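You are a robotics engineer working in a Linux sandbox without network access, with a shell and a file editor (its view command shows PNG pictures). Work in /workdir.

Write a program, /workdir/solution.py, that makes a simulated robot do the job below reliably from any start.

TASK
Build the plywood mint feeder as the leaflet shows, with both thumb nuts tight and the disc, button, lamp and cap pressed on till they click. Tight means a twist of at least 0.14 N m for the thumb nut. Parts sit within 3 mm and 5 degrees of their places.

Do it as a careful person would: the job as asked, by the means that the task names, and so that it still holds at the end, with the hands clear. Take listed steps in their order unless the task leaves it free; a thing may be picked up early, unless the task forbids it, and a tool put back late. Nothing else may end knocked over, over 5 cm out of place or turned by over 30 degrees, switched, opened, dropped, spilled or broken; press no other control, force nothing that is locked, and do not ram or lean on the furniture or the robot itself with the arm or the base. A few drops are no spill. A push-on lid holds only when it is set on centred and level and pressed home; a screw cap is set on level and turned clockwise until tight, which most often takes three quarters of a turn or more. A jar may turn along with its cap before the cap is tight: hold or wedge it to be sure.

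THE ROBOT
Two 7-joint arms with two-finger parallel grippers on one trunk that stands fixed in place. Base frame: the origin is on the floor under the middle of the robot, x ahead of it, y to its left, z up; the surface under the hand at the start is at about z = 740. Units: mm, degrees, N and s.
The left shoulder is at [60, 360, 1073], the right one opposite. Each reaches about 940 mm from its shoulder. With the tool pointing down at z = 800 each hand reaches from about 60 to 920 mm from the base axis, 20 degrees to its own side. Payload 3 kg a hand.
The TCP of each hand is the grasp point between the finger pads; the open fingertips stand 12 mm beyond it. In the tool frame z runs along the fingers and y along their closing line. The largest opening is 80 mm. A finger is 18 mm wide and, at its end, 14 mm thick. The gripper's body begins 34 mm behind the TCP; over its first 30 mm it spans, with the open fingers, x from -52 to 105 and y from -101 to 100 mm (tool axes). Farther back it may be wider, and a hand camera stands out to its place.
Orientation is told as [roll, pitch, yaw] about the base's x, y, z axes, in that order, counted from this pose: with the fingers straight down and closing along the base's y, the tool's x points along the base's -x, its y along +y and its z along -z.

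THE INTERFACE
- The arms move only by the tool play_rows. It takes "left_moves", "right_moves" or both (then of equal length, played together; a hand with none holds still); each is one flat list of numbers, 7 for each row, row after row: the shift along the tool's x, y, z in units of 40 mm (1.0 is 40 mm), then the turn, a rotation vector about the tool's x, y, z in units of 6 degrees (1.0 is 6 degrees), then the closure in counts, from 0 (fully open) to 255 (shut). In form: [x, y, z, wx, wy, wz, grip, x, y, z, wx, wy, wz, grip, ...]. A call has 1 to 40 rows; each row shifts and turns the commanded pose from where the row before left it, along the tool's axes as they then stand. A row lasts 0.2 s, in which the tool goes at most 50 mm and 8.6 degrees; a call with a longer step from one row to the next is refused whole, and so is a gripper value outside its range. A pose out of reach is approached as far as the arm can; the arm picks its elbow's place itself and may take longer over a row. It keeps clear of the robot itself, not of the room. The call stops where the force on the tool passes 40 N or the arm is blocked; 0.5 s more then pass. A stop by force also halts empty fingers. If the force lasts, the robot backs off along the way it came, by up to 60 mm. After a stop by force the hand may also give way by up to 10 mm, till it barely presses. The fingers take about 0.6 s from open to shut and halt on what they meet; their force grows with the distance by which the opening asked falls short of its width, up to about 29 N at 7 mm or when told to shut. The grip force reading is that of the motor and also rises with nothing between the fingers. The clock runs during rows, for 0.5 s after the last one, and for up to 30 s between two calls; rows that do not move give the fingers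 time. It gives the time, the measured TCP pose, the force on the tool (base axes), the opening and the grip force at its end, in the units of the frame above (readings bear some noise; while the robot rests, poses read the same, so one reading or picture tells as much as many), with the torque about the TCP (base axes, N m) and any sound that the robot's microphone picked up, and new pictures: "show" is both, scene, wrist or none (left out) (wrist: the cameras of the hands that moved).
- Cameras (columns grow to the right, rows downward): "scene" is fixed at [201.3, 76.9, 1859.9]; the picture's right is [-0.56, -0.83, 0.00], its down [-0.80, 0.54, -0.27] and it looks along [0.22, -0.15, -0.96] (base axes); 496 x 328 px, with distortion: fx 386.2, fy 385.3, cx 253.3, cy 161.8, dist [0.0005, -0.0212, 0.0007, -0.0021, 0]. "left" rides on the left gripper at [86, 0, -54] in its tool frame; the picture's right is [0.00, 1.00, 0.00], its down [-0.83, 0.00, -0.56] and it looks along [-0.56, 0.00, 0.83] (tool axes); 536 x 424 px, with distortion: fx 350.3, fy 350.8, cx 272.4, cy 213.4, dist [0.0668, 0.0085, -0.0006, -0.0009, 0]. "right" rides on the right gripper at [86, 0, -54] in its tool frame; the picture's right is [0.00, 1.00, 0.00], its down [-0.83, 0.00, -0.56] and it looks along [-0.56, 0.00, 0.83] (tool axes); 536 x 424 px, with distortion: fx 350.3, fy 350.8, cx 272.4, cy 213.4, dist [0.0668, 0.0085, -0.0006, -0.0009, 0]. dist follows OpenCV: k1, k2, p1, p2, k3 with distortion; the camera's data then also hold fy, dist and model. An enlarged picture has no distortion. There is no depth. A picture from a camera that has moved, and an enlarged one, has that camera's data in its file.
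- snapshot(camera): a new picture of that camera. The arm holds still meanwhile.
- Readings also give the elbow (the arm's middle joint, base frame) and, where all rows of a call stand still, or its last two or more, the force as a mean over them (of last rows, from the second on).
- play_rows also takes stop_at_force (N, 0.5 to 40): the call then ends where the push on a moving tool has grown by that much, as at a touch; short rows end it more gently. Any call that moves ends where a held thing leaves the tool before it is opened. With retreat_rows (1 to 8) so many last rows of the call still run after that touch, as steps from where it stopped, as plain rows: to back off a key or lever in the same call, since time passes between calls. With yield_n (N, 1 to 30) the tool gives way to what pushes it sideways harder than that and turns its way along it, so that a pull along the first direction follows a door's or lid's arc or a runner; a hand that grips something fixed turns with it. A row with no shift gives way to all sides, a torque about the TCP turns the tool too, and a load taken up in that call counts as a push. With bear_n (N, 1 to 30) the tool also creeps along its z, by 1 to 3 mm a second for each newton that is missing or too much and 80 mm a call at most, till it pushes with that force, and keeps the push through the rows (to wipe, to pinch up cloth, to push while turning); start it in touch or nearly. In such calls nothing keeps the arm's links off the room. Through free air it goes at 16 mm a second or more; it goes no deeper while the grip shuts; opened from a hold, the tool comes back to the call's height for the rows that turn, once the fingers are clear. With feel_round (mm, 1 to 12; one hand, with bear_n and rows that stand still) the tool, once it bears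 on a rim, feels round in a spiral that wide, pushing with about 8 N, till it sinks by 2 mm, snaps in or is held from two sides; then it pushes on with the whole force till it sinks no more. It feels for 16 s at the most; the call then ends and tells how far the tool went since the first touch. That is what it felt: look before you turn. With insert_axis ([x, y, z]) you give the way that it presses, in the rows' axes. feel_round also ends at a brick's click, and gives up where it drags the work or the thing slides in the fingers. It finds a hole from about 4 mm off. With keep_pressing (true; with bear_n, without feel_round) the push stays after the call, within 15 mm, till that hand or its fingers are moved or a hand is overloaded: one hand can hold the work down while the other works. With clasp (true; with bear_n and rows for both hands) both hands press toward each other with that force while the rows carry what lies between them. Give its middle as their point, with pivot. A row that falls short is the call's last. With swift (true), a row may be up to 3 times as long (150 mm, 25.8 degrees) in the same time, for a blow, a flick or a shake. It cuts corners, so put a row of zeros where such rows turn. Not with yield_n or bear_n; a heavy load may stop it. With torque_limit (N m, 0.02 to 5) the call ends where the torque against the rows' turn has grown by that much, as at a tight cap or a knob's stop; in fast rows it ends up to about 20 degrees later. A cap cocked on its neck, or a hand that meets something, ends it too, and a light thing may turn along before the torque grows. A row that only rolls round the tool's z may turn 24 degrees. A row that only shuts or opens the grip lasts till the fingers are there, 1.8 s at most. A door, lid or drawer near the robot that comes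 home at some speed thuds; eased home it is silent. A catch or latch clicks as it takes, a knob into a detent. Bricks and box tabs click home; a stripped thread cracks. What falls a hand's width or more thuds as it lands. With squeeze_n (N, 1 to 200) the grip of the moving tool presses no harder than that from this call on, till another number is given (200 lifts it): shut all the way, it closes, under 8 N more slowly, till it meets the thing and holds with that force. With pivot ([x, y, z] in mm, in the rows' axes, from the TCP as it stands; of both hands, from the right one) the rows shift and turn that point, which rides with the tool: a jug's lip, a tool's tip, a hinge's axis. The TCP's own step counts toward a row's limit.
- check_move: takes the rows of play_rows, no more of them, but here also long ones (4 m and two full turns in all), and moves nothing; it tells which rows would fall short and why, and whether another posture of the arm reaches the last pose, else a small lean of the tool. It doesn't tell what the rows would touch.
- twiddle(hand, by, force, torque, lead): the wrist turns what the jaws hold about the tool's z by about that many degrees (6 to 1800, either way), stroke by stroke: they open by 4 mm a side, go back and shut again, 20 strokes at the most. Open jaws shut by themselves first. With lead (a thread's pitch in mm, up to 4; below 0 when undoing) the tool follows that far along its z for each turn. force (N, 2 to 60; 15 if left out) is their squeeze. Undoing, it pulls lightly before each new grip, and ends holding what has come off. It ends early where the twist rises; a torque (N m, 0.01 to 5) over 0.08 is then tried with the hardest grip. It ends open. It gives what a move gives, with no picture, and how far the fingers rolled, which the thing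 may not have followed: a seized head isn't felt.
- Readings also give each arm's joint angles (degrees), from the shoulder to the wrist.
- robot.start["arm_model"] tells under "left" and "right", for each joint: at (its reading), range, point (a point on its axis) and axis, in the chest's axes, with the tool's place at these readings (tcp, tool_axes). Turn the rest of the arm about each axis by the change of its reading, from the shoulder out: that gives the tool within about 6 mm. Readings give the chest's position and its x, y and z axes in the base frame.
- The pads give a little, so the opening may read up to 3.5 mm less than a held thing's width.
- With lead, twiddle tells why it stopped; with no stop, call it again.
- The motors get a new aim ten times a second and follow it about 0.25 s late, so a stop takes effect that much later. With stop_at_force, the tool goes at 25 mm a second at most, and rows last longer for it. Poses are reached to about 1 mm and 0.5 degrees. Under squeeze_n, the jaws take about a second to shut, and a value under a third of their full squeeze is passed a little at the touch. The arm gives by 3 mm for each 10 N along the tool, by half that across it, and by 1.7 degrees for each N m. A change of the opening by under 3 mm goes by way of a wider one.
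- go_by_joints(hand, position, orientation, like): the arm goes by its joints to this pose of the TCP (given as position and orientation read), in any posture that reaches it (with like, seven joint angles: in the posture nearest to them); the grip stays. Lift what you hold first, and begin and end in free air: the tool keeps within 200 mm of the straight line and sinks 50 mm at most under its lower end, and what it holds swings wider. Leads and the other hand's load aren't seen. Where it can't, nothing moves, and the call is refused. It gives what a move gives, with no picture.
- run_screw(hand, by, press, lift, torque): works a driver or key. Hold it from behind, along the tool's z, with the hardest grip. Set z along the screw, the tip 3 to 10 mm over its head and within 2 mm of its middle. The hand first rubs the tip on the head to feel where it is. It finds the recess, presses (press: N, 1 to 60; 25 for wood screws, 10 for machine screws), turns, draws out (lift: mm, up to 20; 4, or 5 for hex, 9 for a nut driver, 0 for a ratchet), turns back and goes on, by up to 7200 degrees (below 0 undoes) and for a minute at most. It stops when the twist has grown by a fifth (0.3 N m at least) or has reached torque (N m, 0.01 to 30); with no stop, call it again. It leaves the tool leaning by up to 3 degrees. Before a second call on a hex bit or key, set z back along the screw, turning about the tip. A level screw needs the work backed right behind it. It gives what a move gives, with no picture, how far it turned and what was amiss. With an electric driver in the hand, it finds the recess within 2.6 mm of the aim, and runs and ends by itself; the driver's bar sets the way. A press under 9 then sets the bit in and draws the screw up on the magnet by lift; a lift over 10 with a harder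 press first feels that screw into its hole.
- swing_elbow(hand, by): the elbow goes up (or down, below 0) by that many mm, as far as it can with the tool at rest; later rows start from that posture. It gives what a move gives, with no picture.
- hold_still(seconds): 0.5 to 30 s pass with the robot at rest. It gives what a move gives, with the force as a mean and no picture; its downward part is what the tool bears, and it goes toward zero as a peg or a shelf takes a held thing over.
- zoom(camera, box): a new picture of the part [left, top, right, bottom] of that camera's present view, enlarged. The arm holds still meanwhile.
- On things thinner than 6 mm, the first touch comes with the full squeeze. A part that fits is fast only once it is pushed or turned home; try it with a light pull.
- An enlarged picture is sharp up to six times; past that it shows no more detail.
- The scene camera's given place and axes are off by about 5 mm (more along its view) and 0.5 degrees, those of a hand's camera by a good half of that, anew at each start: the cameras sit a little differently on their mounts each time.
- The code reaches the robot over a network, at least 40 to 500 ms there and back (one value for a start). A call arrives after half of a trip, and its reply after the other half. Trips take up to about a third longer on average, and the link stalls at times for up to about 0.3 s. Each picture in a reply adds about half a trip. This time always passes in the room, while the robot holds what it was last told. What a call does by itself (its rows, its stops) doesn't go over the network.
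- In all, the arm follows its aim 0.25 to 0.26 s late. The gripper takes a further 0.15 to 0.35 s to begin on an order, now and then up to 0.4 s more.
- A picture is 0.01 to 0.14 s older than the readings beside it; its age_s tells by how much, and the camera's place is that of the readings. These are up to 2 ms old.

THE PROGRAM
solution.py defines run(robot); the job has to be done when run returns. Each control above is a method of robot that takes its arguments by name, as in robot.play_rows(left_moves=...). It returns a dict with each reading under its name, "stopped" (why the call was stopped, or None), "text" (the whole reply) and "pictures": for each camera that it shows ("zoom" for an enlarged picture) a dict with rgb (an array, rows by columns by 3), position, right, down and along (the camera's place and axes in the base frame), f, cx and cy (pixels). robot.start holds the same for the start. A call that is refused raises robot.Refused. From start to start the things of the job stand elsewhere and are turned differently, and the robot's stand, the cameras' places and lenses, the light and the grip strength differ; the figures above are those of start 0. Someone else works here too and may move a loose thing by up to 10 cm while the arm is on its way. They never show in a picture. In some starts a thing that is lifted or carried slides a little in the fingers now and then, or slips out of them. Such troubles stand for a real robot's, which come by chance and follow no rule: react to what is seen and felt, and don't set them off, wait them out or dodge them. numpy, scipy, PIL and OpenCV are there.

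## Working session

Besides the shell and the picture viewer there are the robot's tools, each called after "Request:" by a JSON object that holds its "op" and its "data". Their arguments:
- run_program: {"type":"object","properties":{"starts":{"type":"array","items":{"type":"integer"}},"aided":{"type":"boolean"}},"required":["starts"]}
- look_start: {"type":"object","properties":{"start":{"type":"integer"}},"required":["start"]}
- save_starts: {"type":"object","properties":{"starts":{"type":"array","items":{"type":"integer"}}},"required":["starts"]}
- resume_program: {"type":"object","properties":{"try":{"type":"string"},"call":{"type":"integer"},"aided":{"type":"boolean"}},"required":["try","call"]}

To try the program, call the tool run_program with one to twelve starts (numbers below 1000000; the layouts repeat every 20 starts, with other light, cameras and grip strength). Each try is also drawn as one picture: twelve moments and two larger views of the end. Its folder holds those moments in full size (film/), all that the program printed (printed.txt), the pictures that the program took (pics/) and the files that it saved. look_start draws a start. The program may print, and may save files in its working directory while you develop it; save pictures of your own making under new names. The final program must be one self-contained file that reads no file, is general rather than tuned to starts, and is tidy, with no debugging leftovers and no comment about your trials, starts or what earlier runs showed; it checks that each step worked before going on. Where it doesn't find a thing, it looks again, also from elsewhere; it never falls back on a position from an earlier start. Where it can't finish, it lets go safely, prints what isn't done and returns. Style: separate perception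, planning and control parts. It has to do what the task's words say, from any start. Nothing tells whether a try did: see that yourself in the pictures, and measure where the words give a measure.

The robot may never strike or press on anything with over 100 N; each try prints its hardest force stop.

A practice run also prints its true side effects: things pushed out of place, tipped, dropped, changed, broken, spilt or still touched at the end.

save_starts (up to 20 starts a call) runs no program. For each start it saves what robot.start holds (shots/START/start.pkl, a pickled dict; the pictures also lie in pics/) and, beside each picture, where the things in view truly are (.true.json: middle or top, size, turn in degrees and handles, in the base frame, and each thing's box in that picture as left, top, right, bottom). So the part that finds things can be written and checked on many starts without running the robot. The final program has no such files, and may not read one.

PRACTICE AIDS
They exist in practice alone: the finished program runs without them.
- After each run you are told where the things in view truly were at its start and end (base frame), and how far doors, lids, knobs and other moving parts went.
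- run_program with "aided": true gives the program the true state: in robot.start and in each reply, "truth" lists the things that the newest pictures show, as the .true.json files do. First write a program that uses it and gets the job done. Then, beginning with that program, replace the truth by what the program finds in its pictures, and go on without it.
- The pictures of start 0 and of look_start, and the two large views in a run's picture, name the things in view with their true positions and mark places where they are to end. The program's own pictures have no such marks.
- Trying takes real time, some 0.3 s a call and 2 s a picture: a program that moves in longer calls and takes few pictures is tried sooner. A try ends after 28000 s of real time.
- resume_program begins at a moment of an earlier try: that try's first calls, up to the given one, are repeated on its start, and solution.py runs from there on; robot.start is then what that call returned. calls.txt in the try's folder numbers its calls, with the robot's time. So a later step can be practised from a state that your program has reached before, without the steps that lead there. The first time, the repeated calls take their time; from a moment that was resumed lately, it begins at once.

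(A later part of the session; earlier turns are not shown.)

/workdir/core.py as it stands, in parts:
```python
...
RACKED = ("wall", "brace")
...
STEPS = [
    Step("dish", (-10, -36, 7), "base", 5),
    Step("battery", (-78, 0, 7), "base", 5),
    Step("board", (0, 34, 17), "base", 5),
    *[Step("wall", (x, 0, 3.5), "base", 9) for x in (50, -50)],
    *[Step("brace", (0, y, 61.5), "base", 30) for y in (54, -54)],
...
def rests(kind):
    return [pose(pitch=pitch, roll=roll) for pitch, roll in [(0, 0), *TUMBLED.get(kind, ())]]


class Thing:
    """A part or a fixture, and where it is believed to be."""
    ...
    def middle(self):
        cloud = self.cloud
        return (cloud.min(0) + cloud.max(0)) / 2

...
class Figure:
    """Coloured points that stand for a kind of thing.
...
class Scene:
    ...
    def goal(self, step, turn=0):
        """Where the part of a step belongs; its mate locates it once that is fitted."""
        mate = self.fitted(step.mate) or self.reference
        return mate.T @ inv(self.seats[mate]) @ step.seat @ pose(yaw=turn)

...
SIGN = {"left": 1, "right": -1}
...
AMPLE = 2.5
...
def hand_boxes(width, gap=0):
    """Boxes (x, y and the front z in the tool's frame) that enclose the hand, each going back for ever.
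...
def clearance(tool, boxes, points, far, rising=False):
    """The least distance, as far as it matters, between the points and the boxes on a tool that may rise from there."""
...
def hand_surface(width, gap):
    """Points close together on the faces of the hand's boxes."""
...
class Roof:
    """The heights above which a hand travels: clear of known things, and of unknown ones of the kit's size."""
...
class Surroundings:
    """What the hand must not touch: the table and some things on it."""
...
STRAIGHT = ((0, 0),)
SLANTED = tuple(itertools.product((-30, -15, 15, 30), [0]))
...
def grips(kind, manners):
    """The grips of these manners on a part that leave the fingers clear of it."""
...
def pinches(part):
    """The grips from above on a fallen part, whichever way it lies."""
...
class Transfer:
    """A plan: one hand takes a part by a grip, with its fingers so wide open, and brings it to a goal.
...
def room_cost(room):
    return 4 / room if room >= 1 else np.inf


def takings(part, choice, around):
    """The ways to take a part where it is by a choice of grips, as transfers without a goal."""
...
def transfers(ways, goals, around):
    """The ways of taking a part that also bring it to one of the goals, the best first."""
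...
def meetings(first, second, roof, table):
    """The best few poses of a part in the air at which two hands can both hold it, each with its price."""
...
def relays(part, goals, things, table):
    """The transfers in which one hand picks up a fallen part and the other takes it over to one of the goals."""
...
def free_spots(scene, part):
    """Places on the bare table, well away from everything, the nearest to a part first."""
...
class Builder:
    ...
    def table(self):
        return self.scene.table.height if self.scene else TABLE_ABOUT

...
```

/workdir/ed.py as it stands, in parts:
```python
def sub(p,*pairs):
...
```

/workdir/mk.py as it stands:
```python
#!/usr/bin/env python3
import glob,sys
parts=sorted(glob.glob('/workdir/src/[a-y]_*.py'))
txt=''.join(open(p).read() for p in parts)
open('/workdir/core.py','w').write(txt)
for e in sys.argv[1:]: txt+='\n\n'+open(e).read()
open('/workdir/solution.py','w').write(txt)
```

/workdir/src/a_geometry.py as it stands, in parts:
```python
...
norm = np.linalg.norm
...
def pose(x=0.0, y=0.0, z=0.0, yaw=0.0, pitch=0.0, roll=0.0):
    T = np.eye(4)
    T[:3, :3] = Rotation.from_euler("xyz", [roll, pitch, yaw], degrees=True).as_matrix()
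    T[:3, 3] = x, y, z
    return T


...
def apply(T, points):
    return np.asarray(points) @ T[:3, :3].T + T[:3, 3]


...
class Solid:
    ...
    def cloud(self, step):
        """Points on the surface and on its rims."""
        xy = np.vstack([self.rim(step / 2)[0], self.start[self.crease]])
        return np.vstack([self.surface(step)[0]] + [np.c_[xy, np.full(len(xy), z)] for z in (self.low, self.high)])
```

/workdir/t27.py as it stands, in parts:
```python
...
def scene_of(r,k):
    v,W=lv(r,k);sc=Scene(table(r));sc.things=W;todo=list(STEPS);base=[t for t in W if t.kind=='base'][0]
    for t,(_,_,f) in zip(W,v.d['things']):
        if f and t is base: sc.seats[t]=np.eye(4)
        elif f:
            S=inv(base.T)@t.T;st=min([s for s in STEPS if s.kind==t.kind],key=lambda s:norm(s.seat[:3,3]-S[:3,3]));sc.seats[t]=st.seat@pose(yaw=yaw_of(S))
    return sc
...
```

```bash
cd /workdir && cat src/b_models.py src/e_scene.py
```

```text
# ======================================================================================
# Models of the parts, of the fixtures and of the hand
# ======================================================================================

# Colours of level surfaces once a picture is balanced on the table, and the share that upright ones keep.
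COLOURS = {
    "table": ((68, 86, 104), 0.5),
    "wood": ((153, 128, 88), 0.54),
    "cut": ((64, 50, 37), 0.65),
    "white": ((155, 150, 141), 0.6),
    "paper": ((148, 145, 136), 1.0),
    "clear": ((100, 108, 114), 0.82),
    "black": ((42, 43, 45), 0.5),
    "grey": ((72, 73, 75), 0.45),
    "rack": ((48, 47, 47), 0.58),
    "steel": ((143, 138, 128), 0.65),
    "brass": ((150, 122, 50), 0.5),
    "blue": ((47, 56, 97), 0.62),
    "circuit": ((38, 66, 45), 0.5),
    "red": ((133, 48, 41), 0.58),
    "green": ((48, 103, 56), 0.65),
    "orange": ((163, 93, 40), 0.55),
    "slate": ((36, 44, 52), 0.5),
    "label": ((48, 53, 58), 0.5),
    "print": ((82, 86, 88), 0.5),
    "shade": ((30, 34, 40), 0.8),
    "hand": ((25, 25, 25), 0.8),
}
MATERIAL = {name: k for k, name in enumerate(COLOURS)}
ALONG_X = frame((0, 0, 0), [[0, 0, 1], [1, 0, 0], [0, 1, 0]])
ALONG_Y = frame((0, 0, 0), [[1, 0, 0], [0, 0, -1], [0, 1, 0]])
LEAN = 27
SLOTS = [(x, y) for x in (-1, 1) for y in (-1, 1)]
PINS = [(30 * x, 13.5 * y) for x, y in SLOTS]
STUDS = [(26, -57), (26, 57)]


def ring(outer, inner, low, high, material, x=0.0, y=0.0, exact=True):
    holes = [circle(inner, x, y)] if inner else []
    return Solid(circle(outer, x, y), low, high, material, holes=holes, exact=exact)


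def block(length, width, low, high, material, x=0.0, y=0.0, exact=True):
    return Solid(box(length, width, x, y), low, high, material, exact=exact)


def plywood(outline, low, high, holes=(), at=np.eye(4)):
    return Solid(outline, low, high, "wood", "cut", holes, at)


def base_solids():
    slots = [box(6.4, 20.4, 50 * x, 36 * y) for x, y in SLOTS]
    return [plywood(box(210, 150, corner=6), 0, 7, slots),
            plywood(box(210, 150, corner=6), 7, 12, slots + [circle(53.1, -10, -36), box(27.6, 49.7, -78, 0)]),
            *[ring(6, 0, 12, 17, "brass", x, y + 34, False) for x, y in PINS],
            *[ring(2.6, 0, 17, 22, "brass", x, y + 34, False) for x, y in PINS]]


def deck_solids():
    holes = [box(6.4, 16.4, 50 * x, 32 * y) for x, y in SLOTS]
    holes += [circle(15.4, -10, 0), circle(24.5, -10, -36), circle(16.6, 73, -22), circle(16.6, 73, 22)]
    return [plywood(box(180, 144, corner=6), 0, 6, holes),
            ring(26.8, 17.7, 6, 6.3, "red", 73, -22), ring(26.8, 17.7, 6, 6.3, "green", 73, 22),
            *[ring(4.7, 0, 6, 45.2, "steel", x, y) for x, y in STUDS]]


def wall_solids():
    half = [(26, 9), (26, 0), (46, 0), (46, 9), (67, 9), (67, 86), (65, 88), (59, 88), (57.3, 86), (57.3, 73),
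            (50.8, 73), (50.8, 86), (49, 88), (17, 88), (15.3, 86), (15.3, 70)]
    return [plywood(mirrored(half), -3, 3, [circle(30, 0, 40.5)], ALONG_X),
            *[block(5, 15, 88, 94, "wood", 0, y, False) for y in (-32, 32)]]


def brace_solids():
    half = [(46.75, 0), (46.75, 15), (53.25, 15), (53.25, 0), (65, 0), (65, 30)]
    return [plywood(mirrored(half), -3, 3, at=ALONG_Y)]


def plate_solids():
    half = [(46.5, -21), (46.5, -15), (62, -15), (62, 15), (46.5, 15), (46.5, 21)]
    return [plywood(mirrored(half), 0, 6, [box(41, 21)])]


def board_solids():
    return [Solid(box(68, 46), 0, 1.6, "circuit", holes=[circle(3.2, x, y) for x, y in PINS]),
            block(15.8, 11.8, 1.6, 12, "steel", -28, 0), block(33.9, 8.5, 1.6, 5.6, "black", 10.1, -7.2),
            *[block(45.8, 2.6, 1.6, 9.8, "black", 2.2, y) for y in (-21, 21)]]


def battery_solids():
    return [Solid(box(26, 17.4, 0, 8.7, 1.5), -22.5, 19.3, "slate", at=ALONG_Y),
            Solid(box(45, 17.4, 1.5, 8.7, 1.5), -11.5, 11.5, "slate", at=ALONG_X),
            block(25.3, 8.8, 17, 17.5, "white", 0, -16.3), block(24, 34, 17, 17.5, "label", 0, 5.1, False),
            block(19, 9.5, 17.5, 17.6, "print", 0, 9, False),
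            *[Solid(circle(size, x, 8.7), 20.5, 24.1, "steel", at=ALONG_Y) for size, x in ((7.6, 6.4), (6, -6.4))]]


def knob_solids(colour):
    return [ring(13.5, 0, 0, 1.3, "black", exact=False), ring(15.6, 0, 1.3, 18, "black"),
            ring(19.6, 0, 18, 20.9, "steel")] + {
        "red": [ring(15.8, 0, 20.9, 31.2, colour)],
        "green": [ring(15.8, 0, 20.9, 27.5, colour), ring(10, 0, 27.5, 32, colour, exact=False)]}[colour]


def riser_solids(spacing, length, height):
    return [block(spacing - 8, 12, 0, 4, "grey"),
            *[block(8, length, 0, height, "grey", sign * spacing / 2) for sign in (-1, 1)],
            *[ring(6, 0, 4, 4.5, "steel", sign * (spacing / 2 - 10), exact=False) for sign in (-1, 1)]]


SOLIDS = {
    "base": base_solids(),
    "deck": deck_solids(),
    "wall": wall_solids(),
    "brace": brace_solids(),
    "plate": plate_solids(),
    "board": board_solids(),
    "button": knob_solids("red"),
    "lamp": knob_solids("green"),
    "dish": [ring(51.8, 0, 0, 3.2, "white"), ring(51.8, 45.9, 3.2, 20.1, "white")],
    "battery": battery_solids(),
    "servo": [block(39.2, 19.6, 0, 37.3, "blue"), block(52.9, 18.8, 26.6, 29.2, "blue"),
              ring(12.2, 0, 37.3, 41.8, "blue", -10), ring(5.7, 0, 41.8, 52, "brass", -10)],
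    "disc": [plywood(circle(103.9), 0, 5, [circle(23.7, 36)]), ring(21.9, 0, 5, 16.9, "white")],
    "spacer": [ring(12.9, 5.8, 0, 25, "black")],
    "bridge": [plywood(box(40, 138, corner=3), 0, 6, [circle(28.7)] + [circle(5.7, 0, y) for _, y in STUDS])],
    "nut": [ring(12, 5.7, 0, 4, "brass", exact=False), ring(19.6, 5.7, 4, 14, "brass")],
    "tube": [ring(27.9, 25, 0, 85, "clear"), ring(34.9, 27.9, 24.4, 29.2, "white")],
    "cap": [ring(33.9, 28.5, 0, 8, "orange"), ring(33.9, 0, 8, 11.9, "orange")],
    "leaflet": [Solid(box(3, 420, 1.5), 0, 300, "paper", at=pose(z=1, pitch=LEAN)), block(190, 420, 0, 2, "paper", 95)],
    "wall rack": [Solid(box(84, 119, corner=3), 0, 12, "rack")],
    "brace rack": [Solid(box(145, 74, corner=4), 0, 12, "rack")],
    "board riser": riser_solids(36, 34, 10),
    "plate riser": riser_solids(70, 34, 16),
    "deck riser": riser_solids(70, 100, 22),
    "holder": [Solid(box(74, 124, corner=3), 0, 30, "grey",
                     holes=[box(21.5, 41.5, 0, 25), circle(17, -22, -35), circle(17, 22, -35)]),
               block(70, 120, 0, 3.4, "shade", exact=False), block(74, 90, 0, 5, "grey", 0, -107),
               *[ring(5, 0, 5, 13, "grey", 22 * x, -110 + 21 * y, False) for x, y in SLOTS]],
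}

FURNITURE = ("leaflet", "holder", "base", "board riser")
ROUND = ("dish", "button", "lamp", "spacer", "nut", "tube", "cap")
TWO_FOLD = ("wall", "brace", "plate", "bridge", "board riser")
# Parts that stand only in a rack, and parts that are the same upside down, with their heights.
RACKED = ("wall", "brace")
REVERSIBLE = {"plate": 6, "bridge": 6, "spacer": 25}
# The heights of the racks and risers on which the kit holds some of its parts.
STANDS = {"wall": 3, "brace": 3, "board": 10, "plate": 16, "bridge": 16, "deck": 22}
# The riser under each flat part, and how it is turned against the part.
RISERS = {"board": ("board riser", 0), "plate": ("plate riser", 0), "bridge": ("plate riser", 90),
          "deck": ("deck riser", 0)}
# The ways in which a part can rest other than upright, as pitch and roll.
TUMBLED = {
    "dish": [(0, 180)],
    "battery": [(90, 0), (-90, 0), (0, 180)],
    "wall": [(90, 0)],
    "brace": [(0, 90)],
    "servo": [(0, 90), (0, -90)],
    "button": [(0, 85), (0, 180)],
    "lamp": [(0, 85)],
    "disc": [(0, 163)],
    "spacer": [(0, 90)],
    "nut": [(0, 90), (0, 180)],
    "tube": [(0, 94), (0, 180)],
    "cap": [(0, 90), (0, 180)],
}


# What stands on the table, from the large to the small, which is the order in which it is looked for.
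KIT = {"leaflet": 1, "base": 1, "deck": 1, "holder": 1, "wall": 2, "disc": 1, "bridge": 1, "plate": 1, "brace": 2,
       "board": 1, "dish": 1, "cap": 1, "servo": 1, "tube": 1, "battery": 1, "nut": 2, "button": 1, "lamp": 1,
       "spacer": 2}


class Step:
    """A step of the leaflet.

    The part has its seat on the base and is located by its mate.  It goes in by the depth called entry,
    is pushed with the given forces if it has to be, and ends at rest, with a click or screwed down.
    """

    def __init__(self, kind, seat, mate, entry, end="rest", pushes=(8, 12)):
        self.kind, self.seat, self.mate = kind, pose(*seat), mate
        self.entry, self.end, self.pushes = entry, end, pushes
        self.turns = range(0, 360, 30 if kind in ROUND else 180 if kind in TWO_FOLD else 360)


STEPS = [
    Step("dish", (-10, -36, 7), "base", 5),
    Step("battery", (-78, 0, 7), "base", 5),
    Step("board", (0, 34, 17), "base", 5),
    *[Step("wall", (x, 0, 3.5), "base", 9) for x in (50, -50)],
    *[Step("brace", (0, y, 61.5), "base", 30) for y in (54, -54)],
    Step("plate", (0, 0, 73.5), "base", 18),
    Step("servo", (0, 0, 53), "plate", 27),
    Step("deck", (0, 0, 91.7), "base", 6),
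    Step("button", (73, -22, 79.8), "deck", 18, "click", (6, 8)),
    Step("lamp", (73, 22, 79.8), "deck", 18, "click", (6, 8)),
    Step("disc", (-10, 0, 98.5), "servo", 8, "click", (8, 14, 20)),
    *[Step("spacer", (x, y, 97.7), "deck", 39) for x, y in STUDS],
    Step("bridge", (26, 0, 122.5), "deck", 14),
    *[Step("nut", (x, y, 128.5), "deck", 9, "screw", (8,)) for x, y in STUDS],
    Step("tube", (26, 0, 104), "bridge", 25, pushes=(6, 8)),
    Step("cap", (26, 0, 181), "tube", 10, "click", (8, 14, 20)),
]
# How far above its seat a nut rests on the start of its thread.
THREAD = 4.8


def rests(kind):
    return [pose(pitch=pitch, roll=roll) for pitch, roll in [(0, 0), *TUMBLED.get(kind, ())]]


class Thing:
    """A part or a fixture, and where it is believed to be."""

    clouds = {}

    def __init__(self, kind, T, solids=None):
        self.kind, self.T = kind, T
        self.solids = solids or SOLIDS[kind]
        self.radius = max(norm(abs(solid.bounds).max(0)) + norm(solid.at[:3, 3]) for solid in self.solids)

    @property
    def shape(self):
        """Points on the surface, in the thing's own frame."""
        if self.kind not in self.clouds:
            self.clouds[self.kind] = np.vstack([apply(solid.at, solid.cloud(4.0)) for solid in self.solids])
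        return self.clouds[self.kind]

    @property
    def cloud(self):
        return apply(self.T, self.shape)

    @property
    def middle(self):
        cloud = self.cloud
        return (cloud.min(0) + cloud.max(0)) / 2

    @property
    def bulk(self):
        """About the area that the thing shows from any side."""
        return np.prod(np.ptp(self.shape, axis=0)) ** (2 / 3)

    @property
    def upright(self):
        return tilt_of(self.T) < 20


def hand_model(tool, width):
    """The fingers, for what they hide from the hand's camera."""
    solids = []
    for sign in (-1, 1):
        solids.append(block(19, 15, -7, 12.5, "hand", 0, sign * (width / 2 + 7), False))
        solids.append(block(23, 28, -40, -5, "hand", 0, sign * (width / 2 + 13.5), False))
    return Thing("hand", tool, solids)


# ======================================================================================
# Perception: what is known of the table
# ======================================================================================

SURE = 0.5
PLAUSIBLE = 0.28


class Scene:
    """The fixtures, the loose parts and the feeder as far as it is built."""

    def __init__(self, table):
        self.table = table
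        self.things = []
        self.seats = {}
        self.stood = set()

    def of(self, kind):
        return [thing for thing in self.things if thing.kind == kind]

    def without(self, *things):
        return [thing for thing in self.things if thing not in things]

    def loose(self, kind=None):
        kinds = [kind] if kind else [step.kind for step in STEPS]
        return [thing for thing in self.without(*self.seats) if thing.kind in kinds]

    def fitted(self, kind):
        return next((part for part in self.seats if part.kind == kind), None)

    def missing(self):
        return [kind for kind, count in KIT.items() if len(self.of(kind)) < count]

    @property
    def due(self):
        """The next step of the leaflet."""
        return STEPS[len(self.seats) - 1]

    @property
    def reference(self):
        """The part of the feeder that shows best from above."""
        return self.fitted("deck") or self.fitted("base")

    def goal(self, step, turn=0):
        """Where the part of a step belongs; its mate locates it once that is fitted."""
        mate = self.fitted(step.mate) or self.reference
        return mate.T @ inv(self.seats[mate]) @ step.seat @ pose(yaw=turn)

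    def level(self, part, T):
        """A fitted part's pose with the height and the level that its seat gives it."""
        return pose(*T[:2, 3], self.table.height + self.seats[part][2, 3], yaw_of(T))

    def move_feeder(self, T):
        change = T @ inv(self.reference.T)
        for part in self.seats:
            part.T = change @ part.T

    def sight_feeder(self, view, least):
        """Corrects the feeder's pose, and that of each part that locates another, if it shows well enough."""
        seen = Thing(self.reference.kind, self.level(self.reference, self.reference.T))
        if fit(seen, [view], self.without(self.reference), (1.5, 1.5, 0.3, 0, 0, 1)) < least:
            return False
        self.move_feeder(seen.T)
        for kind in {step.mate for step in STEPS if not self.fitted(step.kind)} - {"base", "deck"}:
            mate = self.fitted(kind)
            seen = mate and Thing(kind, mate.T)
            if mate and fit(seen, [view], self.without(mate), (0.6, 0.6, 0, 0, 0, 0.4)) > SURE:
                mate.T = seen.T
        return True

    def seek_feeder(self, views):
        """Finds the feeder again after it has been moved."""
        if any(self.sight_feeder(view, 0.7) for view in views):
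            return True
        old, world = self.reference.T, self.without(*self.seats)
        evidence = [Evidence(view, world, self.table) for view in views]
        height = self.level(self.reference, old)[2, 3]
        found = find(self.reference.kind, evidence, world, self.table, old[:2, 3], 160, height)
        if not found.gain > 0:
            return False
        self.move_feeder(found.thing.T @ pose(yaw=180 * (abs(yaw_of(inv(old) @ found.thing.T)) > 90)))
        if any(self.sight_feeder(view, SURE) for view in views):
            return True
        self.move_feeder(old)
        return False

    def sight(self, part, view, reach):
        """Corrects a loose part's pose if it shows where it was, or within some reach of there."""
        world = self.without(part)
        evidence = [Evidence(view, world, self.table)]
        best = Finding(Thing(part.kind, part.T)).refine(evidence, world, self.table)
        if best.edges < SURE:
            other = find(part.kind, evidence, world, self.table, part.middle, reach)
            best = other if other.merit > 1.3 * best.merit else best
        if best.edges < SURE and best.match < PLAUSIBLE:
            return False
        part.T = best.thing.T
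        return True

    def locate(self, part, views, near, reach):
        """Looks for a part that may lie in any way, in views from several sides; tells whether it is found."""
        world = self.without(part)
        evidence = [Evidence(view, world, self.table) for view in views]
        found = find_fallen(part.kind, evidence, world, self.table, near, reach)
        part.T = found.thing.T if found.match > PLAUSIBLE else part.T
        return found.match > PLAUSIBLE

    def glimpse(self, part, views, near, reach):
        """About where a part shows in these views, if at all."""
        world = self.without(part)
        found = find(part.kind, [Evidence(view, world, self.table) for view in views], world, self.table, near, reach)
        return found.thing.middle if found.gain > 0 else None

    def sight_held(self, part, view, doubtful):
        """Corrects the pose of a part in the hand, which may have slid, and tells how well it shows."""
        best, expected = 0.0, part.T
        for slid, spread in ((0, (1.2, 0.4, 0.15, 0.5, 0.6, 1)), (2, (1.2, 0.4, 4, 0.5, 3, 1)),
                             (10, (1.2, 0.4, 3, 0.5, 3, 1)), (0, (4, 0.5, 5, 1.5, 8, 3))):
            if best < (0.9 if doubtful or slid == 10 and part.T[2, 3] < expected[2, 3] - 4 else 0.78):
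                seen = Thing(part.kind, shifted(expected, -slid * UP))
                quality = fit(seen, [view], self.without(part), spread, view.tool)
                if quality > best + (0.03 if slid == 10 and part.T[2, 3] < expected[2, 3] - 4 else 0.1):
                    best, part.T = quality, seen.T
        return best

    def sight_fitted(self, part, view):
        """Whether a part that has just been fitted shows within the tolerance of its place."""
        seen = Thing(part.kind, part.T)
        quality = fit(seen, [view], self.without(part), (1, 1, 1, 1, 1, 1))
        off = untwist(inv(part.T) @ seen.T)
        part.T = self.level(part, seen.T if quality > SURE else part.T)
        return quality > 0.4 and norm(off[:3]) < 3 and norm(off[3:]) < 4

    def sketch(self, views):
        """Finds the largest things roughly, as far as cameras allow that are not yet calibrated."""
        evidence = [Evidence(view, [], self.table) for view in views]
        for kind in ("leaflet", "base", "deck"):
            found = find(kind, evidence, self.things, self.table)
            if found.gain > 0:
                self.add(found.thing, evidence)

    def take_stock(self, views, closer):
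        """Checks the loose parts against new views and looks for all that is missing.

        For a doubtful finding it asks closer(point) for one more view.
        """
        before = self.loose()
        self.things = self.without(*before)
        evidence = [Evidence(view, self.things, self.table) for view in views]
        for kind, count in KIT.items():
            known = [part for part in before if part.kind == kind]
            for _ in range(count - len(self.of(kind))):
                found = Finding(known.pop()).refine(evidence, self.things, self.table) if known else None
                if not found or found.match < SURE:
                    found = find(kind, evidence, self.things, self.table)
                looked = []
                while kind not in FURNITURE and 0 < found.match < SURE and len(looked) < 3:
                    if any(norm(found.thing.middle - point) < 30 for point in looked):
                        break
                    looked.append(found.thing.middle)
                    evidence += [Evidence(view, self.things, self.table) for view in closer(looked[-1])]
                    found = find(kind, evidence, self.things, self.table)
                if found.match > PLAUSIBLE:
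                    self.add(found.thing, evidence)

    def add(self, thing, evidence):
        """Takes in a thing together with the stand that goes with it."""
        self.things.append(thing)
        if thing.kind == "base":
            self.seats[thing] = np.eye(4)
        stands = self.stands(thing, evidence)
        self.things += stands
        for e, new in itertools.product(evidence, [*stands, thing]):
            e.add(new)

    def stands(self, part, evidence):
        name, turn = RISERS.get(part.kind, (part.kind + " rack", 0))
        if part.kind not in STANDS or part.kind in self.stood:
            return []
        height = self.table.height
        raised = [other for other in self.of(part.kind) if abs(other.T[2, 3] - height - STANDS[part.kind]) < 2]
        if len(raised) < KIT[part.kind]:
            found = find(name, evidence, self.things, self.table) if name in FURNITURE else None
            self.stood.update([part.kind] if found else [])
            return [found.thing] if found and found.match > PLAUSIBLE else []
        self.stood.add(part.kind)
        stand = Thing(name, pose(*np.mean([other.T[:2, 3] for other in raised], 0), height, yaw_of(part.T) + turn))
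        if part.kind not in RISERS:
            Finding(stand).refine(evidence, self.things, self.table)
            for other in raised:
                Finding(other).refine(evidence, [stand, *self.without(other)], self.table)
        return [stand]
```

```bash
cd /workdir && cat t27.py && cat dev.py && cat > t33.py <<'EOF'
from t27 import *
sc=scene_of('21_48',60);h=sc.table.height
for kind,rest in (('nut',2),('cap',2),('dish',1),('battery',3),('button',2),('tube',2)):
    xy,yaw=(520,420),10
    F=Figure(kind,rests(kind)[rest]);p=Thing(kind,pose(*xy,h,yaw)@F.T);step=[s for s in STEPS if s.kind==kind][-1]
    things=[t for t in sc.things if norm(t.middle[:2]-xy)>110]+[p];old=sc.things;sc.things=things
    others=things[:-1]
    around=Surroundings(others,h)
    pin=pinches(p);firsts=sorted(takings(p,pin,around),key=lambda w:w.cost)
    spots=free_spots(sc,p)
    print(kind,'pinches',len(pin),'firsts',len(firsts),'spots',len(spots),'zmin',p.cloud[:,2].min()-h,end=' ')
    if firsts and spots:
        goals=[pose(*spots[0],yaw) for yaw in range(0,360,30)]
        R=relays(p,goals,others,h);print('relays',len(R),end='')
    print()
    sc.things=old
EOF
python3 t33.py
```

```text
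from vw import *
import time
def scene_of(r,k):
    v,W=lv(r,k);sc=Scene(table(r));sc.things=W;todo=list(STEPS);base=[t for t in W if t.kind=='base'][0]
    for t,(_,_,f) in zip(W,v.d['things']):
        if f and t is base: sc.seats[t]=np.eye(4)
        elif f:
            S=inv(base.T)@t.T;st=min([s for s in STEPS if s.kind==t.kind],key=lambda s:norm(s.seat[:3,3]-S[:3,3]));sc.seats[t]=st.seat@pose(yaw=yaw_of(S))
    return sc
if __name__=='__main__':
    sc=scene_of('20_43',94);p=sc.loose('spacer')[0];print(p.T);step=STEPS[14]
    around=Surroundings(sc.without(p),sc.table.height)
    G=grips('spacer',STEEP);print(len(G),[(round(180-tilt_of(g.T)),g.depth) for g in G])
    for g in G[:20]:
        tool=p.T@g.T;print(np.round(tool[2,:3],2),around.near(p.middle).room(tool,18))
# ---- development wrapper ----
import sys,os,time,pickle,traceback
np.set_printoptions(precision=2,suppress=True,linewidth=250)
_NAMES={'feeder base':'base','side wall':'wall','cross brace':'brace','servo plate':'plate','controller board':'board','block battery':'battery','catch dish':'dish','hopper bridge':'bridge','feeder deck':'deck','servo':'servo','spacer':'spacer','hopper tube':'tube','start button':'button','pilot lamp':'lamp','thumb nut':'nut','pocket disc':'disc','hopper cap':'cap','leaflet':'leaflet'}
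class _D: n=0;depth=0;f=None;B=None;truth=[];t0=time.time();k=0;clock=0;cpu=0
def _log(*a):
    print('  '*_D.depth+' '.join(str(x) for x in a),file=_D.f,flush=True)
def _p(T): return '(%.1f %.1f %.1f y%.1f t%.1f)'%(*T[:3,3],yaw_of(T),tilt_of(T))
def _s(x):
    if isinstance(x,Thing): return x.kind+_p(x.T)
    if isinstance(x,Step): return 'step:'+x.kind
    if isinstance(x,Transfer): return 'way[%s %s w%.0f gap%.0f room%.1f c%.1f lean%.0f %s]'%(x.part.kind,x.side,x.grip.width,x.gap,x.room,x.cost,180-tilt_of(x.taken),_p(x.goal) if x.goal is not None else '')
    if isinstance(x,Hand): return x.side
    if isinstance(x,View): return 'view%d'%getattr(x,'k',-1)
    if isinstance(x,np.ndarray): return _p(x) if x.shape==(4,4) else str(x) if x.size<7 else 'arr'
    if isinstance(x,(list,tuple)): return '[%d]'%len(x) if len(x)>2 or (x and not isinstance(x[0],(Transfer,View))) else '['+','.join(map(_s,x))+']'
    if isinstance(x,(float,np.floating)): return '%.2f'%x
    if isinstance(x,(int,str,bool,np.bool_)) or x is None: return str(x)
    return type(x).__name__
def _true(t):
    c=[(norm(np.array(o['centre'])-t.middle),o) for o in _D.truth if _NAMES.get(o['name'])==t.kind and 'centre' in o]
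    if not c: return ''
    d,o=min(c,key=lambda a:a[0]);return 'belief-truth %s yaw %.1f'%(t.middle-o['centre'],wrap(yaw_of(t.T)-o.get('yaw',0),180))
class _Spy:
    def __init__(s,r): s.r=r;s.start=r.start;s.Refused=r.Refused
    def __getattr__(s,k):
        f=getattr(s.r,k)
        def g(**a):
            _D.n+=1;r=f(**a)
            if r.get('truth'): _D.truth=r['truth']
            _D.clock=r.get('clock',_D.clock)
            x=[l for l in r.get('text','').split('\n') if l and not l.startswith(('clock','left_','right_','chest','stops so far','left joints','right joints','stopped in row'))]
            if k in('zoom','snapshot') or 'every row is in reach' in r.get('text',''): return r
            o={q:v for q,v in a.items() if not q.endswith('_moves')};t=''
            for side in SIGN:
                if side+'_position' in r and (side+'_moves' in a or a.get('hand')==side):
                    t+=' %s%d %s F%s M%s w%.1f j7 %.0f'%(side[0].upper(),len(a.get(side+'_moves',[]))//7,np.array(r[side+'_position']),np.array(r[side+'_contact_force']),np.array(r[side+'_moment']),r[side+'_width'],r[side+'_joint angles'][6])
            st=r.get('stopped') or ''
            _log('#%d %.0fs %s'%(_D.n,_D.clock,k.replace('play_rows','')),t,o or '','TOUCH' if 'asked' in st else ('STOP '+st[:160]) if st else '',r.get('heard',''),' | '.join(l for l in x if 'truth' not in l and not l.startswith('stopped'))[:260])
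            return r
        return g
def _trace(c,name,after=None):
    f=getattr(c,name) if c else globals()[name]
    def g(*a,**k):
        t=time.process_time();n=_D.n
        head='%s(%s)'%(name,', '.join([_s(x) for x in a[1 if c else 0:]]+[_s(x) for x in k.values()]))
        if after is None: _log('>',head)
        _D.depth+=1
        try: r=f(*a,**k)
        except Exception as e: _D.depth-=1;_log('!',name,type(e).__name__,e);raise
        _D.depth-=1
        if after: _log('=',head,'->',_s(r),after(a,r),'cpu%.1f'%(time.process_time()-t))
        elif r is not None and not isinstance(r,Hand): _log('<',name,_s(r))
        return r
    setattr(c,name,g) if c else globals().__setitem__(name,g)
for _n in 'get_bearings survey find_feeder seek look_round hand_over take set_down relocate seat let_go make_way carry_out withdraw closer'.split(): _trace(Builder,_n)
for _n in 'grasp insert screw release take_over'.split(): _trace(Hand,_n)
for _n in 'sight sight_held sight_fitted locate'.split(): _trace(Scene,_n,lambda a,r:_p(a[1].T)+' '+_true(a[1]))
for _n in 'sight_feeder seek_feeder'.split(): _trace(Scene,_n,lambda a,r:_s(a[0].reference)+' '+_true(a[0].reference))
for _n in 'take_stock sketch'.split(): _trace(Scene,_n,lambda a,r:''.join('\n      %s %s'%(_s(t),_true(t)) for t in a[0].things)+'\n missing %s'%a[0].missing())
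_trace(None,'find',lambda a,r:'%s match %.2f'%(_s(r.thing),r.match))
_trace(None,'calibrate',lambda a,r:str([h.camera.error for h in _D.B.hands.values()]))
_trace(None,'find_fallen',lambda a,r:'%s match %.2f edges %.2f'%(_s(r.thing),r.match,r.edges))
for _n in 'relocations blockers relays'.split(): _trace(None,_n,lambda a,r:'')
_follow=Hand.follow
def _f(h,rows,stopped):
    A=h.aim
    for r in rows: A=A@twist(r[:6]*ROW)
    _D.inn.append((h.side,len(rows),bool(stopped),A,h.tool,h.doubt));_follow(h,rows,stopped)
_D.inn=[];Hand.follow=_f
_ins=Hand.insert
def _in(h,seat,*a):
    _log('tool goal',(seat@inv(h.load.T))[:3,3]-h.bias);return _ins(h,seat,*a)
Hand.insert=_in
_view=Hand.view
def _v(h,picture):
    v=_view(h,picture);_D.k+=1;v.k=_D.k;sc=_D.B.scene
    pic=dict(picture);pic['rgb']=cv2.imencode('.png',np.asarray(picture['rgb']))[1]
    pickle.dump(dict(pic=pic,side=h.side,width=h.width,cam={s:dict(vars(o.camera),lens=None) for s,o in _D.B.hands.items()},things=[(t.kind,t.T,t in sc.seats) for t in sc.things] if sc else [],table=_D.B.table,truth=_D.truth,call=_D.n),open('v%03d.pkl'%_D.k,'wb'))
    return v
Hand.view=_v
_init=Builder.__init__
def _i(b,r): _init(b,r);_D.B=b
Builder.__init__=_i
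_run=run
def run(robot):
    _D.f=open('log.txt','w');cv2.setNumThreads(1)
    try: _run(_Spy(robot))
    except Exception: traceback.print_exc(file=_D.f);_D.f.flush();print(traceback.format_exc()[-700:])
    pickle.dump(_D.inn,open('inn.pkl','wb'))
    print('calls',_D.n,'clock %.0f real %.0f cpu %.0f'%(_D.clock,time.time()-_D.t0,time.process_time()))
nut pinches 24 firsts 20 spots 10 zmin 0.0 relays 0
cap pinches 216 firsts 137 spots 10 zmin 0.0 relays 0
dish pinches 216 firsts 177 spots 7 zmin 0.0 relays 0
battery pinches 72 firsts 63 spots 9 zmin 0.0 relays 0
button pinches 216 firsts 174 spots 10 zmin 0.0 relays 0
tube pinches 216 firsts 173 spots 10 zmin 0.0 relays 0
```

```bash
cd /workdir && cat > t34.py <<'EOF'
from t27 import *
sc=scene_of('21_48',60);h=sc.table.height
for kind,rest in (('nut',2),('cap',2),('dish',1),('battery',3),('button',2),('tube',2)):
    xy,yaw=(520,420),10
    F=Figure(kind,rests(kind)[rest]);p=Thing(kind,pose(*xy,h,yaw)@F.T);step=[s for s in STEPS if s.kind==kind][-1]
    things=[t for t in sc.things if norm(t.middle[:2]-xy)>110]+[p];old=sc.things;sc.things=things
    others=things[:-1];part=p
    around=Surroundings(others,h)
    firsts=sorted(takings(p,pinches(p),around),key=lambda w:w.cost)[:40]
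    spots=free_spots(sc,p)
    goals=[pose(*spots[0],yaw) for yaw in range(0,360,30)]
    offered = [Transfer(part, side, grip, gap, AMPLE, grip.cost + room_cost(grip.gaps[gap]) / 2)
               for grip in grips(part.kind, STRAIGHT) + grips(part.kind, SLANTED) for gap in [sorted(grip.gaps)[len(grip.gaps) // 2]]
               for side in SIGN if any(way.side != side for way in firsts)]
    seconds = {}
    for way in transfers(offered, goals, around):
        seconds.setdefault((way.side, way.grip), way)
    pairs=[]
    for first in firsts:
        cloud = apply(first.grip.T, hand_surface(first.grip.width, first.grip.width + 8))
        for second in [way for way in seconds.values() if way.side != first.side][:60]:
            room = clearance(second.grip.T, hand_boxes(second.grip.width, second.gap), cloud, 12.0)
            if room > 2:
                pairs.append((first.cost + second.cost + 20 / room, first, second))
    print(kind,'spot',spots[0],'firsts',[w.side[0] for w in firsts].count('l'),len(firsts),'offered',len(offered),'seconds',len(seconds),[k[0] for k in seconds].count('left'),'pairs',len(pairs))
    roof=Roof(others,h)
    if pairs:
        c,f,s=sorted(pairs,key=lambda p:p[0])[0]
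        print(len(meetings(f,s,roof,h)))
    sc.things=old
EOF
python3 t34.py
```

```text
nut spot [510.   410.   739.78] firsts 20 20 offered 360 seconds 0 0 pairs 0
cap spot [540.   410.   739.78] firsts 40 40 offered 360 seconds 0 0 pairs 0
dish spot [510.   440.   739.78] firsts 40 40 offered 360 seconds 0 0 pairs 0
battery spot [540.   410.   739.78] firsts 40 40 offered 120 seconds 0 0 pairs 0
button spot [510.   410.   739.78] firsts 40 40 offered 158 seconds 0 0 pairs 0
tube spot [540.   410.   739.78] firsts 40 40 offered 360 seconds 0 0 pairs 0
```

```bash
cd /workdir && cat > e1.py <<'EOF'
from ed import sub
sub('f',
'''def free_spots(scene, part):
    """Places on the bare table, well away from everything, the nearest to a part first."""''',
'''def free_spots(scene, part, sides):
    """Places on the bare table in reach of one of these hands, well away from everything, the nearest to a part first."""''',
'''- 500) < 160 for side in SIGN], axis=0)''','''- 500) < 160 for side in sides], axis=0)''',
('''    for k, spot in enumerate(free_spots(scene, part) if''','''        for way in found:
            way.cost += (way.goal[2, 3]'''),
'''    direct = free_spots(scene, part, SIGN) if ways else []
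    relayed = [] if part.upright else [spot for side in SIGN for spot in free_spots(scene, part, [side])[:2]]
    for k, spot in enumerate(direct + relayed if part.kind not in RACKED else ()):
        goals = [pose(*spot, yaw) for yaw in range(0, 360, 30)]
        if k < len(direct):
            found = transfers(ways, [goal @ rest for goal in goals for rest in rests_on], around)
        else:
            found = relays(part, goals, others, scene.table.height)
''')
EOF
python3 e1.py && sed -n '/^def relocations/,/^def blockers/p' src/f_planning.py && cat ed.py && python3 mk.py && python3 t32.py
```

```text
def relocations(scene, part, step, things):
    """The transfers that stand a part upright on a free spot, from where it can be fitted when its step is due."""
    others = [thing for thing in things if thing is not part]
    around = Surroundings(others, scene.table.height)
    then = others if part.kind == scene.due.kind else feeder_before(scene, step)
    ways = sorted(any_takings(part, around), key=lambda way: way.cost)[:30]
    leans = [(0, 0)] if part.upright else itertools.product(range(-14, 15, 7), (0, 3))
    rests_on = [pose(z=drop - apply(pose(roll=lean), part.shape)[:, 2].min(), roll=lean) for lean, drop in leans]
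    direct = free_spots(scene, part, SIGN) if ways else []
    relayed = [] if part.upright else [spot for side in SIGN for spot in free_spots(scene, part, [side])[:2]]
    for k, spot in enumerate(direct + relayed if part.kind not in RACKED else ()):
        goals = [pose(*spot, yaw) for yaw in range(0, 360, 30)]
        if k < len(direct):
            found = transfers(ways, [goal @ rest for goal in goals for rest in rests_on], around)
        else:
            found = relays(part, goals, others, scene.table.height)
        for way in found:
            way.cost += (way.goal[2, 3] - spot[2]) / 3
        for yaw in list({round(yaw_of(way.goal)): 0 for way in found})[:1 if part.kind in ROUND else 6]:
            if seatings(scene, Thing(part.kind, pose(*spot, yaw)), step, then):
                return [way for way in found if part.kind in ROUND or round(yaw_of(way.goal)) == yaw]
    return []


def blockers(scene, part, step):
def sub(p,*pairs):
    p='/workdir/src/'+{'a':'a_geometry','b':'b_models','c':'c_perception','d':'d_search','e':'e_scene','f':'f_planning','g':'g_control','h':'h_task'}[p]+'.py' if len(p)==1 else p
    s=open(p).read()
    for a,b in zip(pairs[::2],pairs[1::2]):
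        if isinstance(a,tuple):
            assert s.count(a[0])==1,(p,a,s.count(a[0]));i=s.index(a[0]);j=s.index(a[1],i) if a[1] else len(s);s=s[:i]+b+s[j:]
        else: assert s.count(a)==1,(p,a,s.count(a));s=s.replace(a,b)
    open(p,'w').write(s)
['base', 'wall', 'wall', 'brace', 'board', 'dish', 'battery']
brace (520, 420) 32 3.4s left w 30 [35. 10. 15.] -> [-27.   0.  30.] lean 15 room 8.8 cost 9.9 z [-0.1 -0.7 -0.7] [-0.1  0.7 -0.7] x [-0.9 -0.2  0.3] [-1.   0.   0.2]
brace (600, -480) 32 3.4s right w 30 [-35.  10.  15.] -> [27. -0. 30.] lean 15 room 8.8 cost 10.0 z [-0.3  0.7 -0.6] [-0.3 -0.7 -0.6] x [ 0.8 -0.2 -0.6] [-0.9  0.   0.4]
wall (520, 420) 32 3.3s left w 51.7 [-10. -41.  81.] -> [ 0. 32. 81.] lean 0 room 6.1 cost 9.4 z [-0.1 -0.7 -0.7] [-0.1  0.7 -0.7] x [-0.1  0.7 -0.7] [-1.  -0.   0.1]
wall (600, -480) 32 3.1s right w 51.7 [-10. -41.  81.] -> [ 0. 32. 81.] lean 0 room 6.1 cost 9.9 z [ 0.1  0.7 -0.7] [ 0.1 -0.7 -0.7] x [ 0.1 -0.7 -0.7] [-1.   0.  -0.1]
nut (520, 420) 32 6.5s left w 12 [-0.  0. -9.] -> [ 0.  0. 18.] lean 0 room 2.4 cost 13.9 z [-0. -1. -0.] [0. 1. 0.] x [-1.  0. -0.] [ 0.  0. -1.]
nut (600, -480) 32 4.7s right w 12 [ 0.  0. -9.] -> [ 0.  0. 18.] lean 0 room 2.4 cost 13.6 z [ 0.  1. -0.] [-0. -1. -0.] x [ 0.2 -0.  -1. ] [-1.   0.  -0.2]
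cap (520, 420) 32 9.5s left w 33.9 [-0.  0. -2.] -> [ 0.  0. 13.] lean 0 room 11.2 cost 6.5 z [-0. -1. -0.] [0. 1. 0.] x [-1.   0.  -0.1] [ 0.1  0.  -1. ]
cap (600, -480) 32 4.8s right w 33.9 [-0.  0. -2.] -> [ 0.  0. 13.] lean 0 room 11.2 cost 6.5 z [-0.  1. -0.] [-0. -1. -0.] x [-1.  -0.  -0.2] [-0.2 -0.   1. ]
dish (520, 420) 32 8.9s left w 51.8 [-0.  0.  0.] -> [ 0.  0. 16.] lean 0 room 17.3 cost 6.1 z [ 0. -1. -0.] [0. 1. 0.] x [ 0.1  0.  -1. ] [-0.9 -0.  -0.4]
dish (600, -480) 32 5.4s right w 51.8 [0. 0. 0.] -> [ 0.  0. 16.] lean 0 room 17.3 cost 6.1 z [-0.  1.  0.] [-0. -1. -0.] x [-0.5  0.  -0.9] [-1.  -0.   0.3]
battery (520, 420) 32 8.7s left w 26 [  0. -12.   0.] -> [ 0. 14. 16.] lean 0 room 7.5 cost 8.1 z [ 0. -1.  0.] [-0.  1. -0.] x [ 0.2 -0.  -1. ] [ 0.2 -0.  -1. ]
battery (600, -480) 16 5.4s right w 26 [  0. -12.   0.] -> [ 0. 14. 16.] lean 0 room 7.5 cost 8.1 z [-0.  1.  0.] [-0. -1. -0.] x [-0.5  0.  -0.9] [-0.5  0.  -0.9]
button (520, 420) 32 8.0s left w 15.6 [-0.  0. -2.] -> [ 0.  0. 34.] lean 0 room 12.0 cost 6.4 z [ 0. -1. -0.] [0. 1. 0.] x [ 0.  0. -1.] [-0.5 -0.  -0.9]
button (600, -480) 32 4.5s right w 15.6 [-0.  0. -2.] -> [ 0.  0. 34.] lean 0 room 12.0 cost 6.4 z [-0.  1. -0.] [-0. -1. -0.] x [-0.9 -0.  -0.5] [-0.5  0.  -0.9]
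tube (520, 420) 32 10.3s left w 27.9 [0. 0. 3.] -> [ 0.  0. 71.] lean 0 room 30.0 cost 6.1 z [ 0. -1.  0.] [-0.  1. -0.] x [ 0.2 -0.  -1. ] [ 0.2 -0.  -1. ]
tube (600, -480) 32 6.1s right w 27.9 [0. 0. 3.] -> [ 0.  0. 71.] lean 0 room 30.0 cost 6.1 z [-0.  1.  0.] [-0. -1. -0.] x [-0.5  0.  -0.9] [-0.5  0.  -0.9]
```

```bash
cd /workdir && cat t19.py; cat mk.py; ls; cat vw.py
```

```text
# offline planning on saved worlds
from t11 import *
def world(n):
    V=views(n);S=Scene(Table(V,740.));S.things=[Thing(k,T) for k,T in dbg.load(f'v/w{n}.pkl')];S.seats[S.of('base')[0]]=np.eye(4);return S
def d(w): return '%s c%.1f r%.1f l%.0f'%(w.side[0],w.cost,w.room,180-tilt_of(w.taken))
def reloc(S,w,out): out.append('RELOC %s %s->%s'%(w.part.kind,d(w),w.goal[:2,3].round()));w.part.T=pose(*w.goal[:2,3],740,yaw_of(w.goal))
if __name__=='__main__':
  for n in map(int,sys.argv[1:]):
    S=world(n);t0=time.time();out=[];ok=set()
    for step in STEPS:
      for tries in range(5):
        for later in {l.kind:l for l in STEPS[STEPS.index(step)+1:]}.values():
            for part in set(S.loose(later.kind))-ok:
                room=room_later(S,part,later);ways=relocations(S,part,later,S.things) if room<AMPLE else []
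                ways=[w for w in ways if w.room>room+.5]
                if ways: out.append('[%s] ahead %.1f'%(step.kind,room));reloc(S,ways[0],out)
                if room>=AMPLE: ok.add(part)
        parts=S.loose(step.kind)
        if not parts: out.append('NO '+step.kind);p=Thing(step.kind,S.goal(step));S.things.append(p);S.seats[p]=step.seat;break
        ways=sorted([w for p in parts for w in seatings(S,p,step,S.things)],key=lambda w:w.cost)
        if ways:
            w=ways[0];turn=yaw_of(inv(S.goal(step))@w.goal);w.part.T=w.goal;S.seats[w.part]=step.seat@pose(yaw=turn)
            if w.cost>4.5 or n<0: out.append('%s %s'%(step.kind,d(w)))
            break
        done=False
        for part in parts:
            others=[] if not part.upright and relocations(S,part,step,S.things) else blockers(S,part,step)
            for moved in (*others,part):
                due=step if moved is part else next(l for l in STEPS if l.kind==moved.kind)
                ways=relocations(S,moved,due,S.things)
                if ways: out.append('[%s]'%step.kind);reloc(S,ways[0],out);done=True;break
            if done: break
        if not done:
            out.append('FAIL '+step.kind);p=parts[0];p.T=S.goal(step);S.seats[p]=step.seat;break
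    print(n,'%.0fs'%(time.time()-t0),'; '.join(out),flush=True)
#!/usr/bin/env python3
import glob,sys
parts=sorted(glob.glob('/workdir/src/[a-y]_*.py'))
txt=''.join(open(p).read() for p in parts)
open('/workdir/core.py','w').write(txt)
for e in sys.argv[1:]: txt+='\n\n'+open(e).read()
open('/workdir/solution.py','w').write(txt)
__pycache__
bak
cal.pkl
colours.pkl
core.py
core0.py
dbg.py
dev.py
e1.py
e2.py
e3.py
e4.py
e5.py
ed.py
exp0.py
ins.py
lg.py
lib0.py
meas.py
mk.py
mont.py
ms.py
o1.txt
o2.txt
p1.txt
p2.txt
pics
runs
shots
sl.py
solution.py
src
start0
sv.py
t1.py
t10.py
t11.py
t12.py
t13.py
t14.py
t15.py
t16.py
t17.py
t18.py
t19.py
t2.py
t20.py
t21.py
t22.py
t23.py
t24.py
t25.py
t26.py
t27.py
t28.py
t29.py
t3.py
t30.py
t31.py
t32.py
t33.py
t34.py
t4.py
t5.py
t6.py
t7.py
t8.py
t9.py
v
vw.py
# load a saved view: lv(run folder, k)
import os;os.environ['OMP_NUM_THREADS']=os.environ['OPENBLAS_NUM_THREADS']='1'
import core,dbg,sys,glob
from core import *
def folder(r):
    return r if '/' in r else glob.glob('/workdir/runs/%03d_start%s'%(int(r.split('_')[0]),r.split('_')[1]))[0]
def lv(r,k,cams=None):
    d=dbg.load('%s/v%03d.pkl'%(folder(r),k));c=Camera.__new__(Camera);vars(c).update(d['cam'][d['side']])
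    if cams: c=cams[d['side']]
    p=dict(d['pic']);p['rgb']=cv2.imdecode(p['rgb'],1);v=View(p,c,d['width']);v.d=d
    return v,[Thing(a,T) for a,T,_ in d['things']]
def table(r):
    v,_=lv(r,22);cams={}
    for s in SIGN: cams[s]=Camera.__new__(Camera);vars(cams[s]).update(v.d['cam'][s])
    return Table([lv(r,k,cams)[0] for k in range(1,13)],v.d['table'])
if __name__=='__main__':
    ims=[]
    for a in sys.argv[1:]:
        r,ks,*kind=a.split(':')
        for k in ks.split(','):
            v,W=lv(r,int(k));sel=[t for t in W if not kind or t.kind in kind[0].split(',')]
            if kind and '+' in kind[0]:
                t=min([t for t in W if t.kind==kind[0].split(',')[0]],key=lambda t:norm(t.middle-v.tool[:3,3]));print(k,fit(t,[v],[o for o in W if o is not t],(2,.5,2,1,3,2),v.tool),untwist(inv(v.tool)@t.T@DOWN))
            im=dbg.overlay(core,v,sel,W,k=1);cv2.putText(im,'%s v%s'%(r,k),(4,16),0,.55,(0,255,255),1);ims.append(im)
    dbg.sheet(ims,3 if len(ims)!=4 else 2,'/workdir/v/a.png')
```

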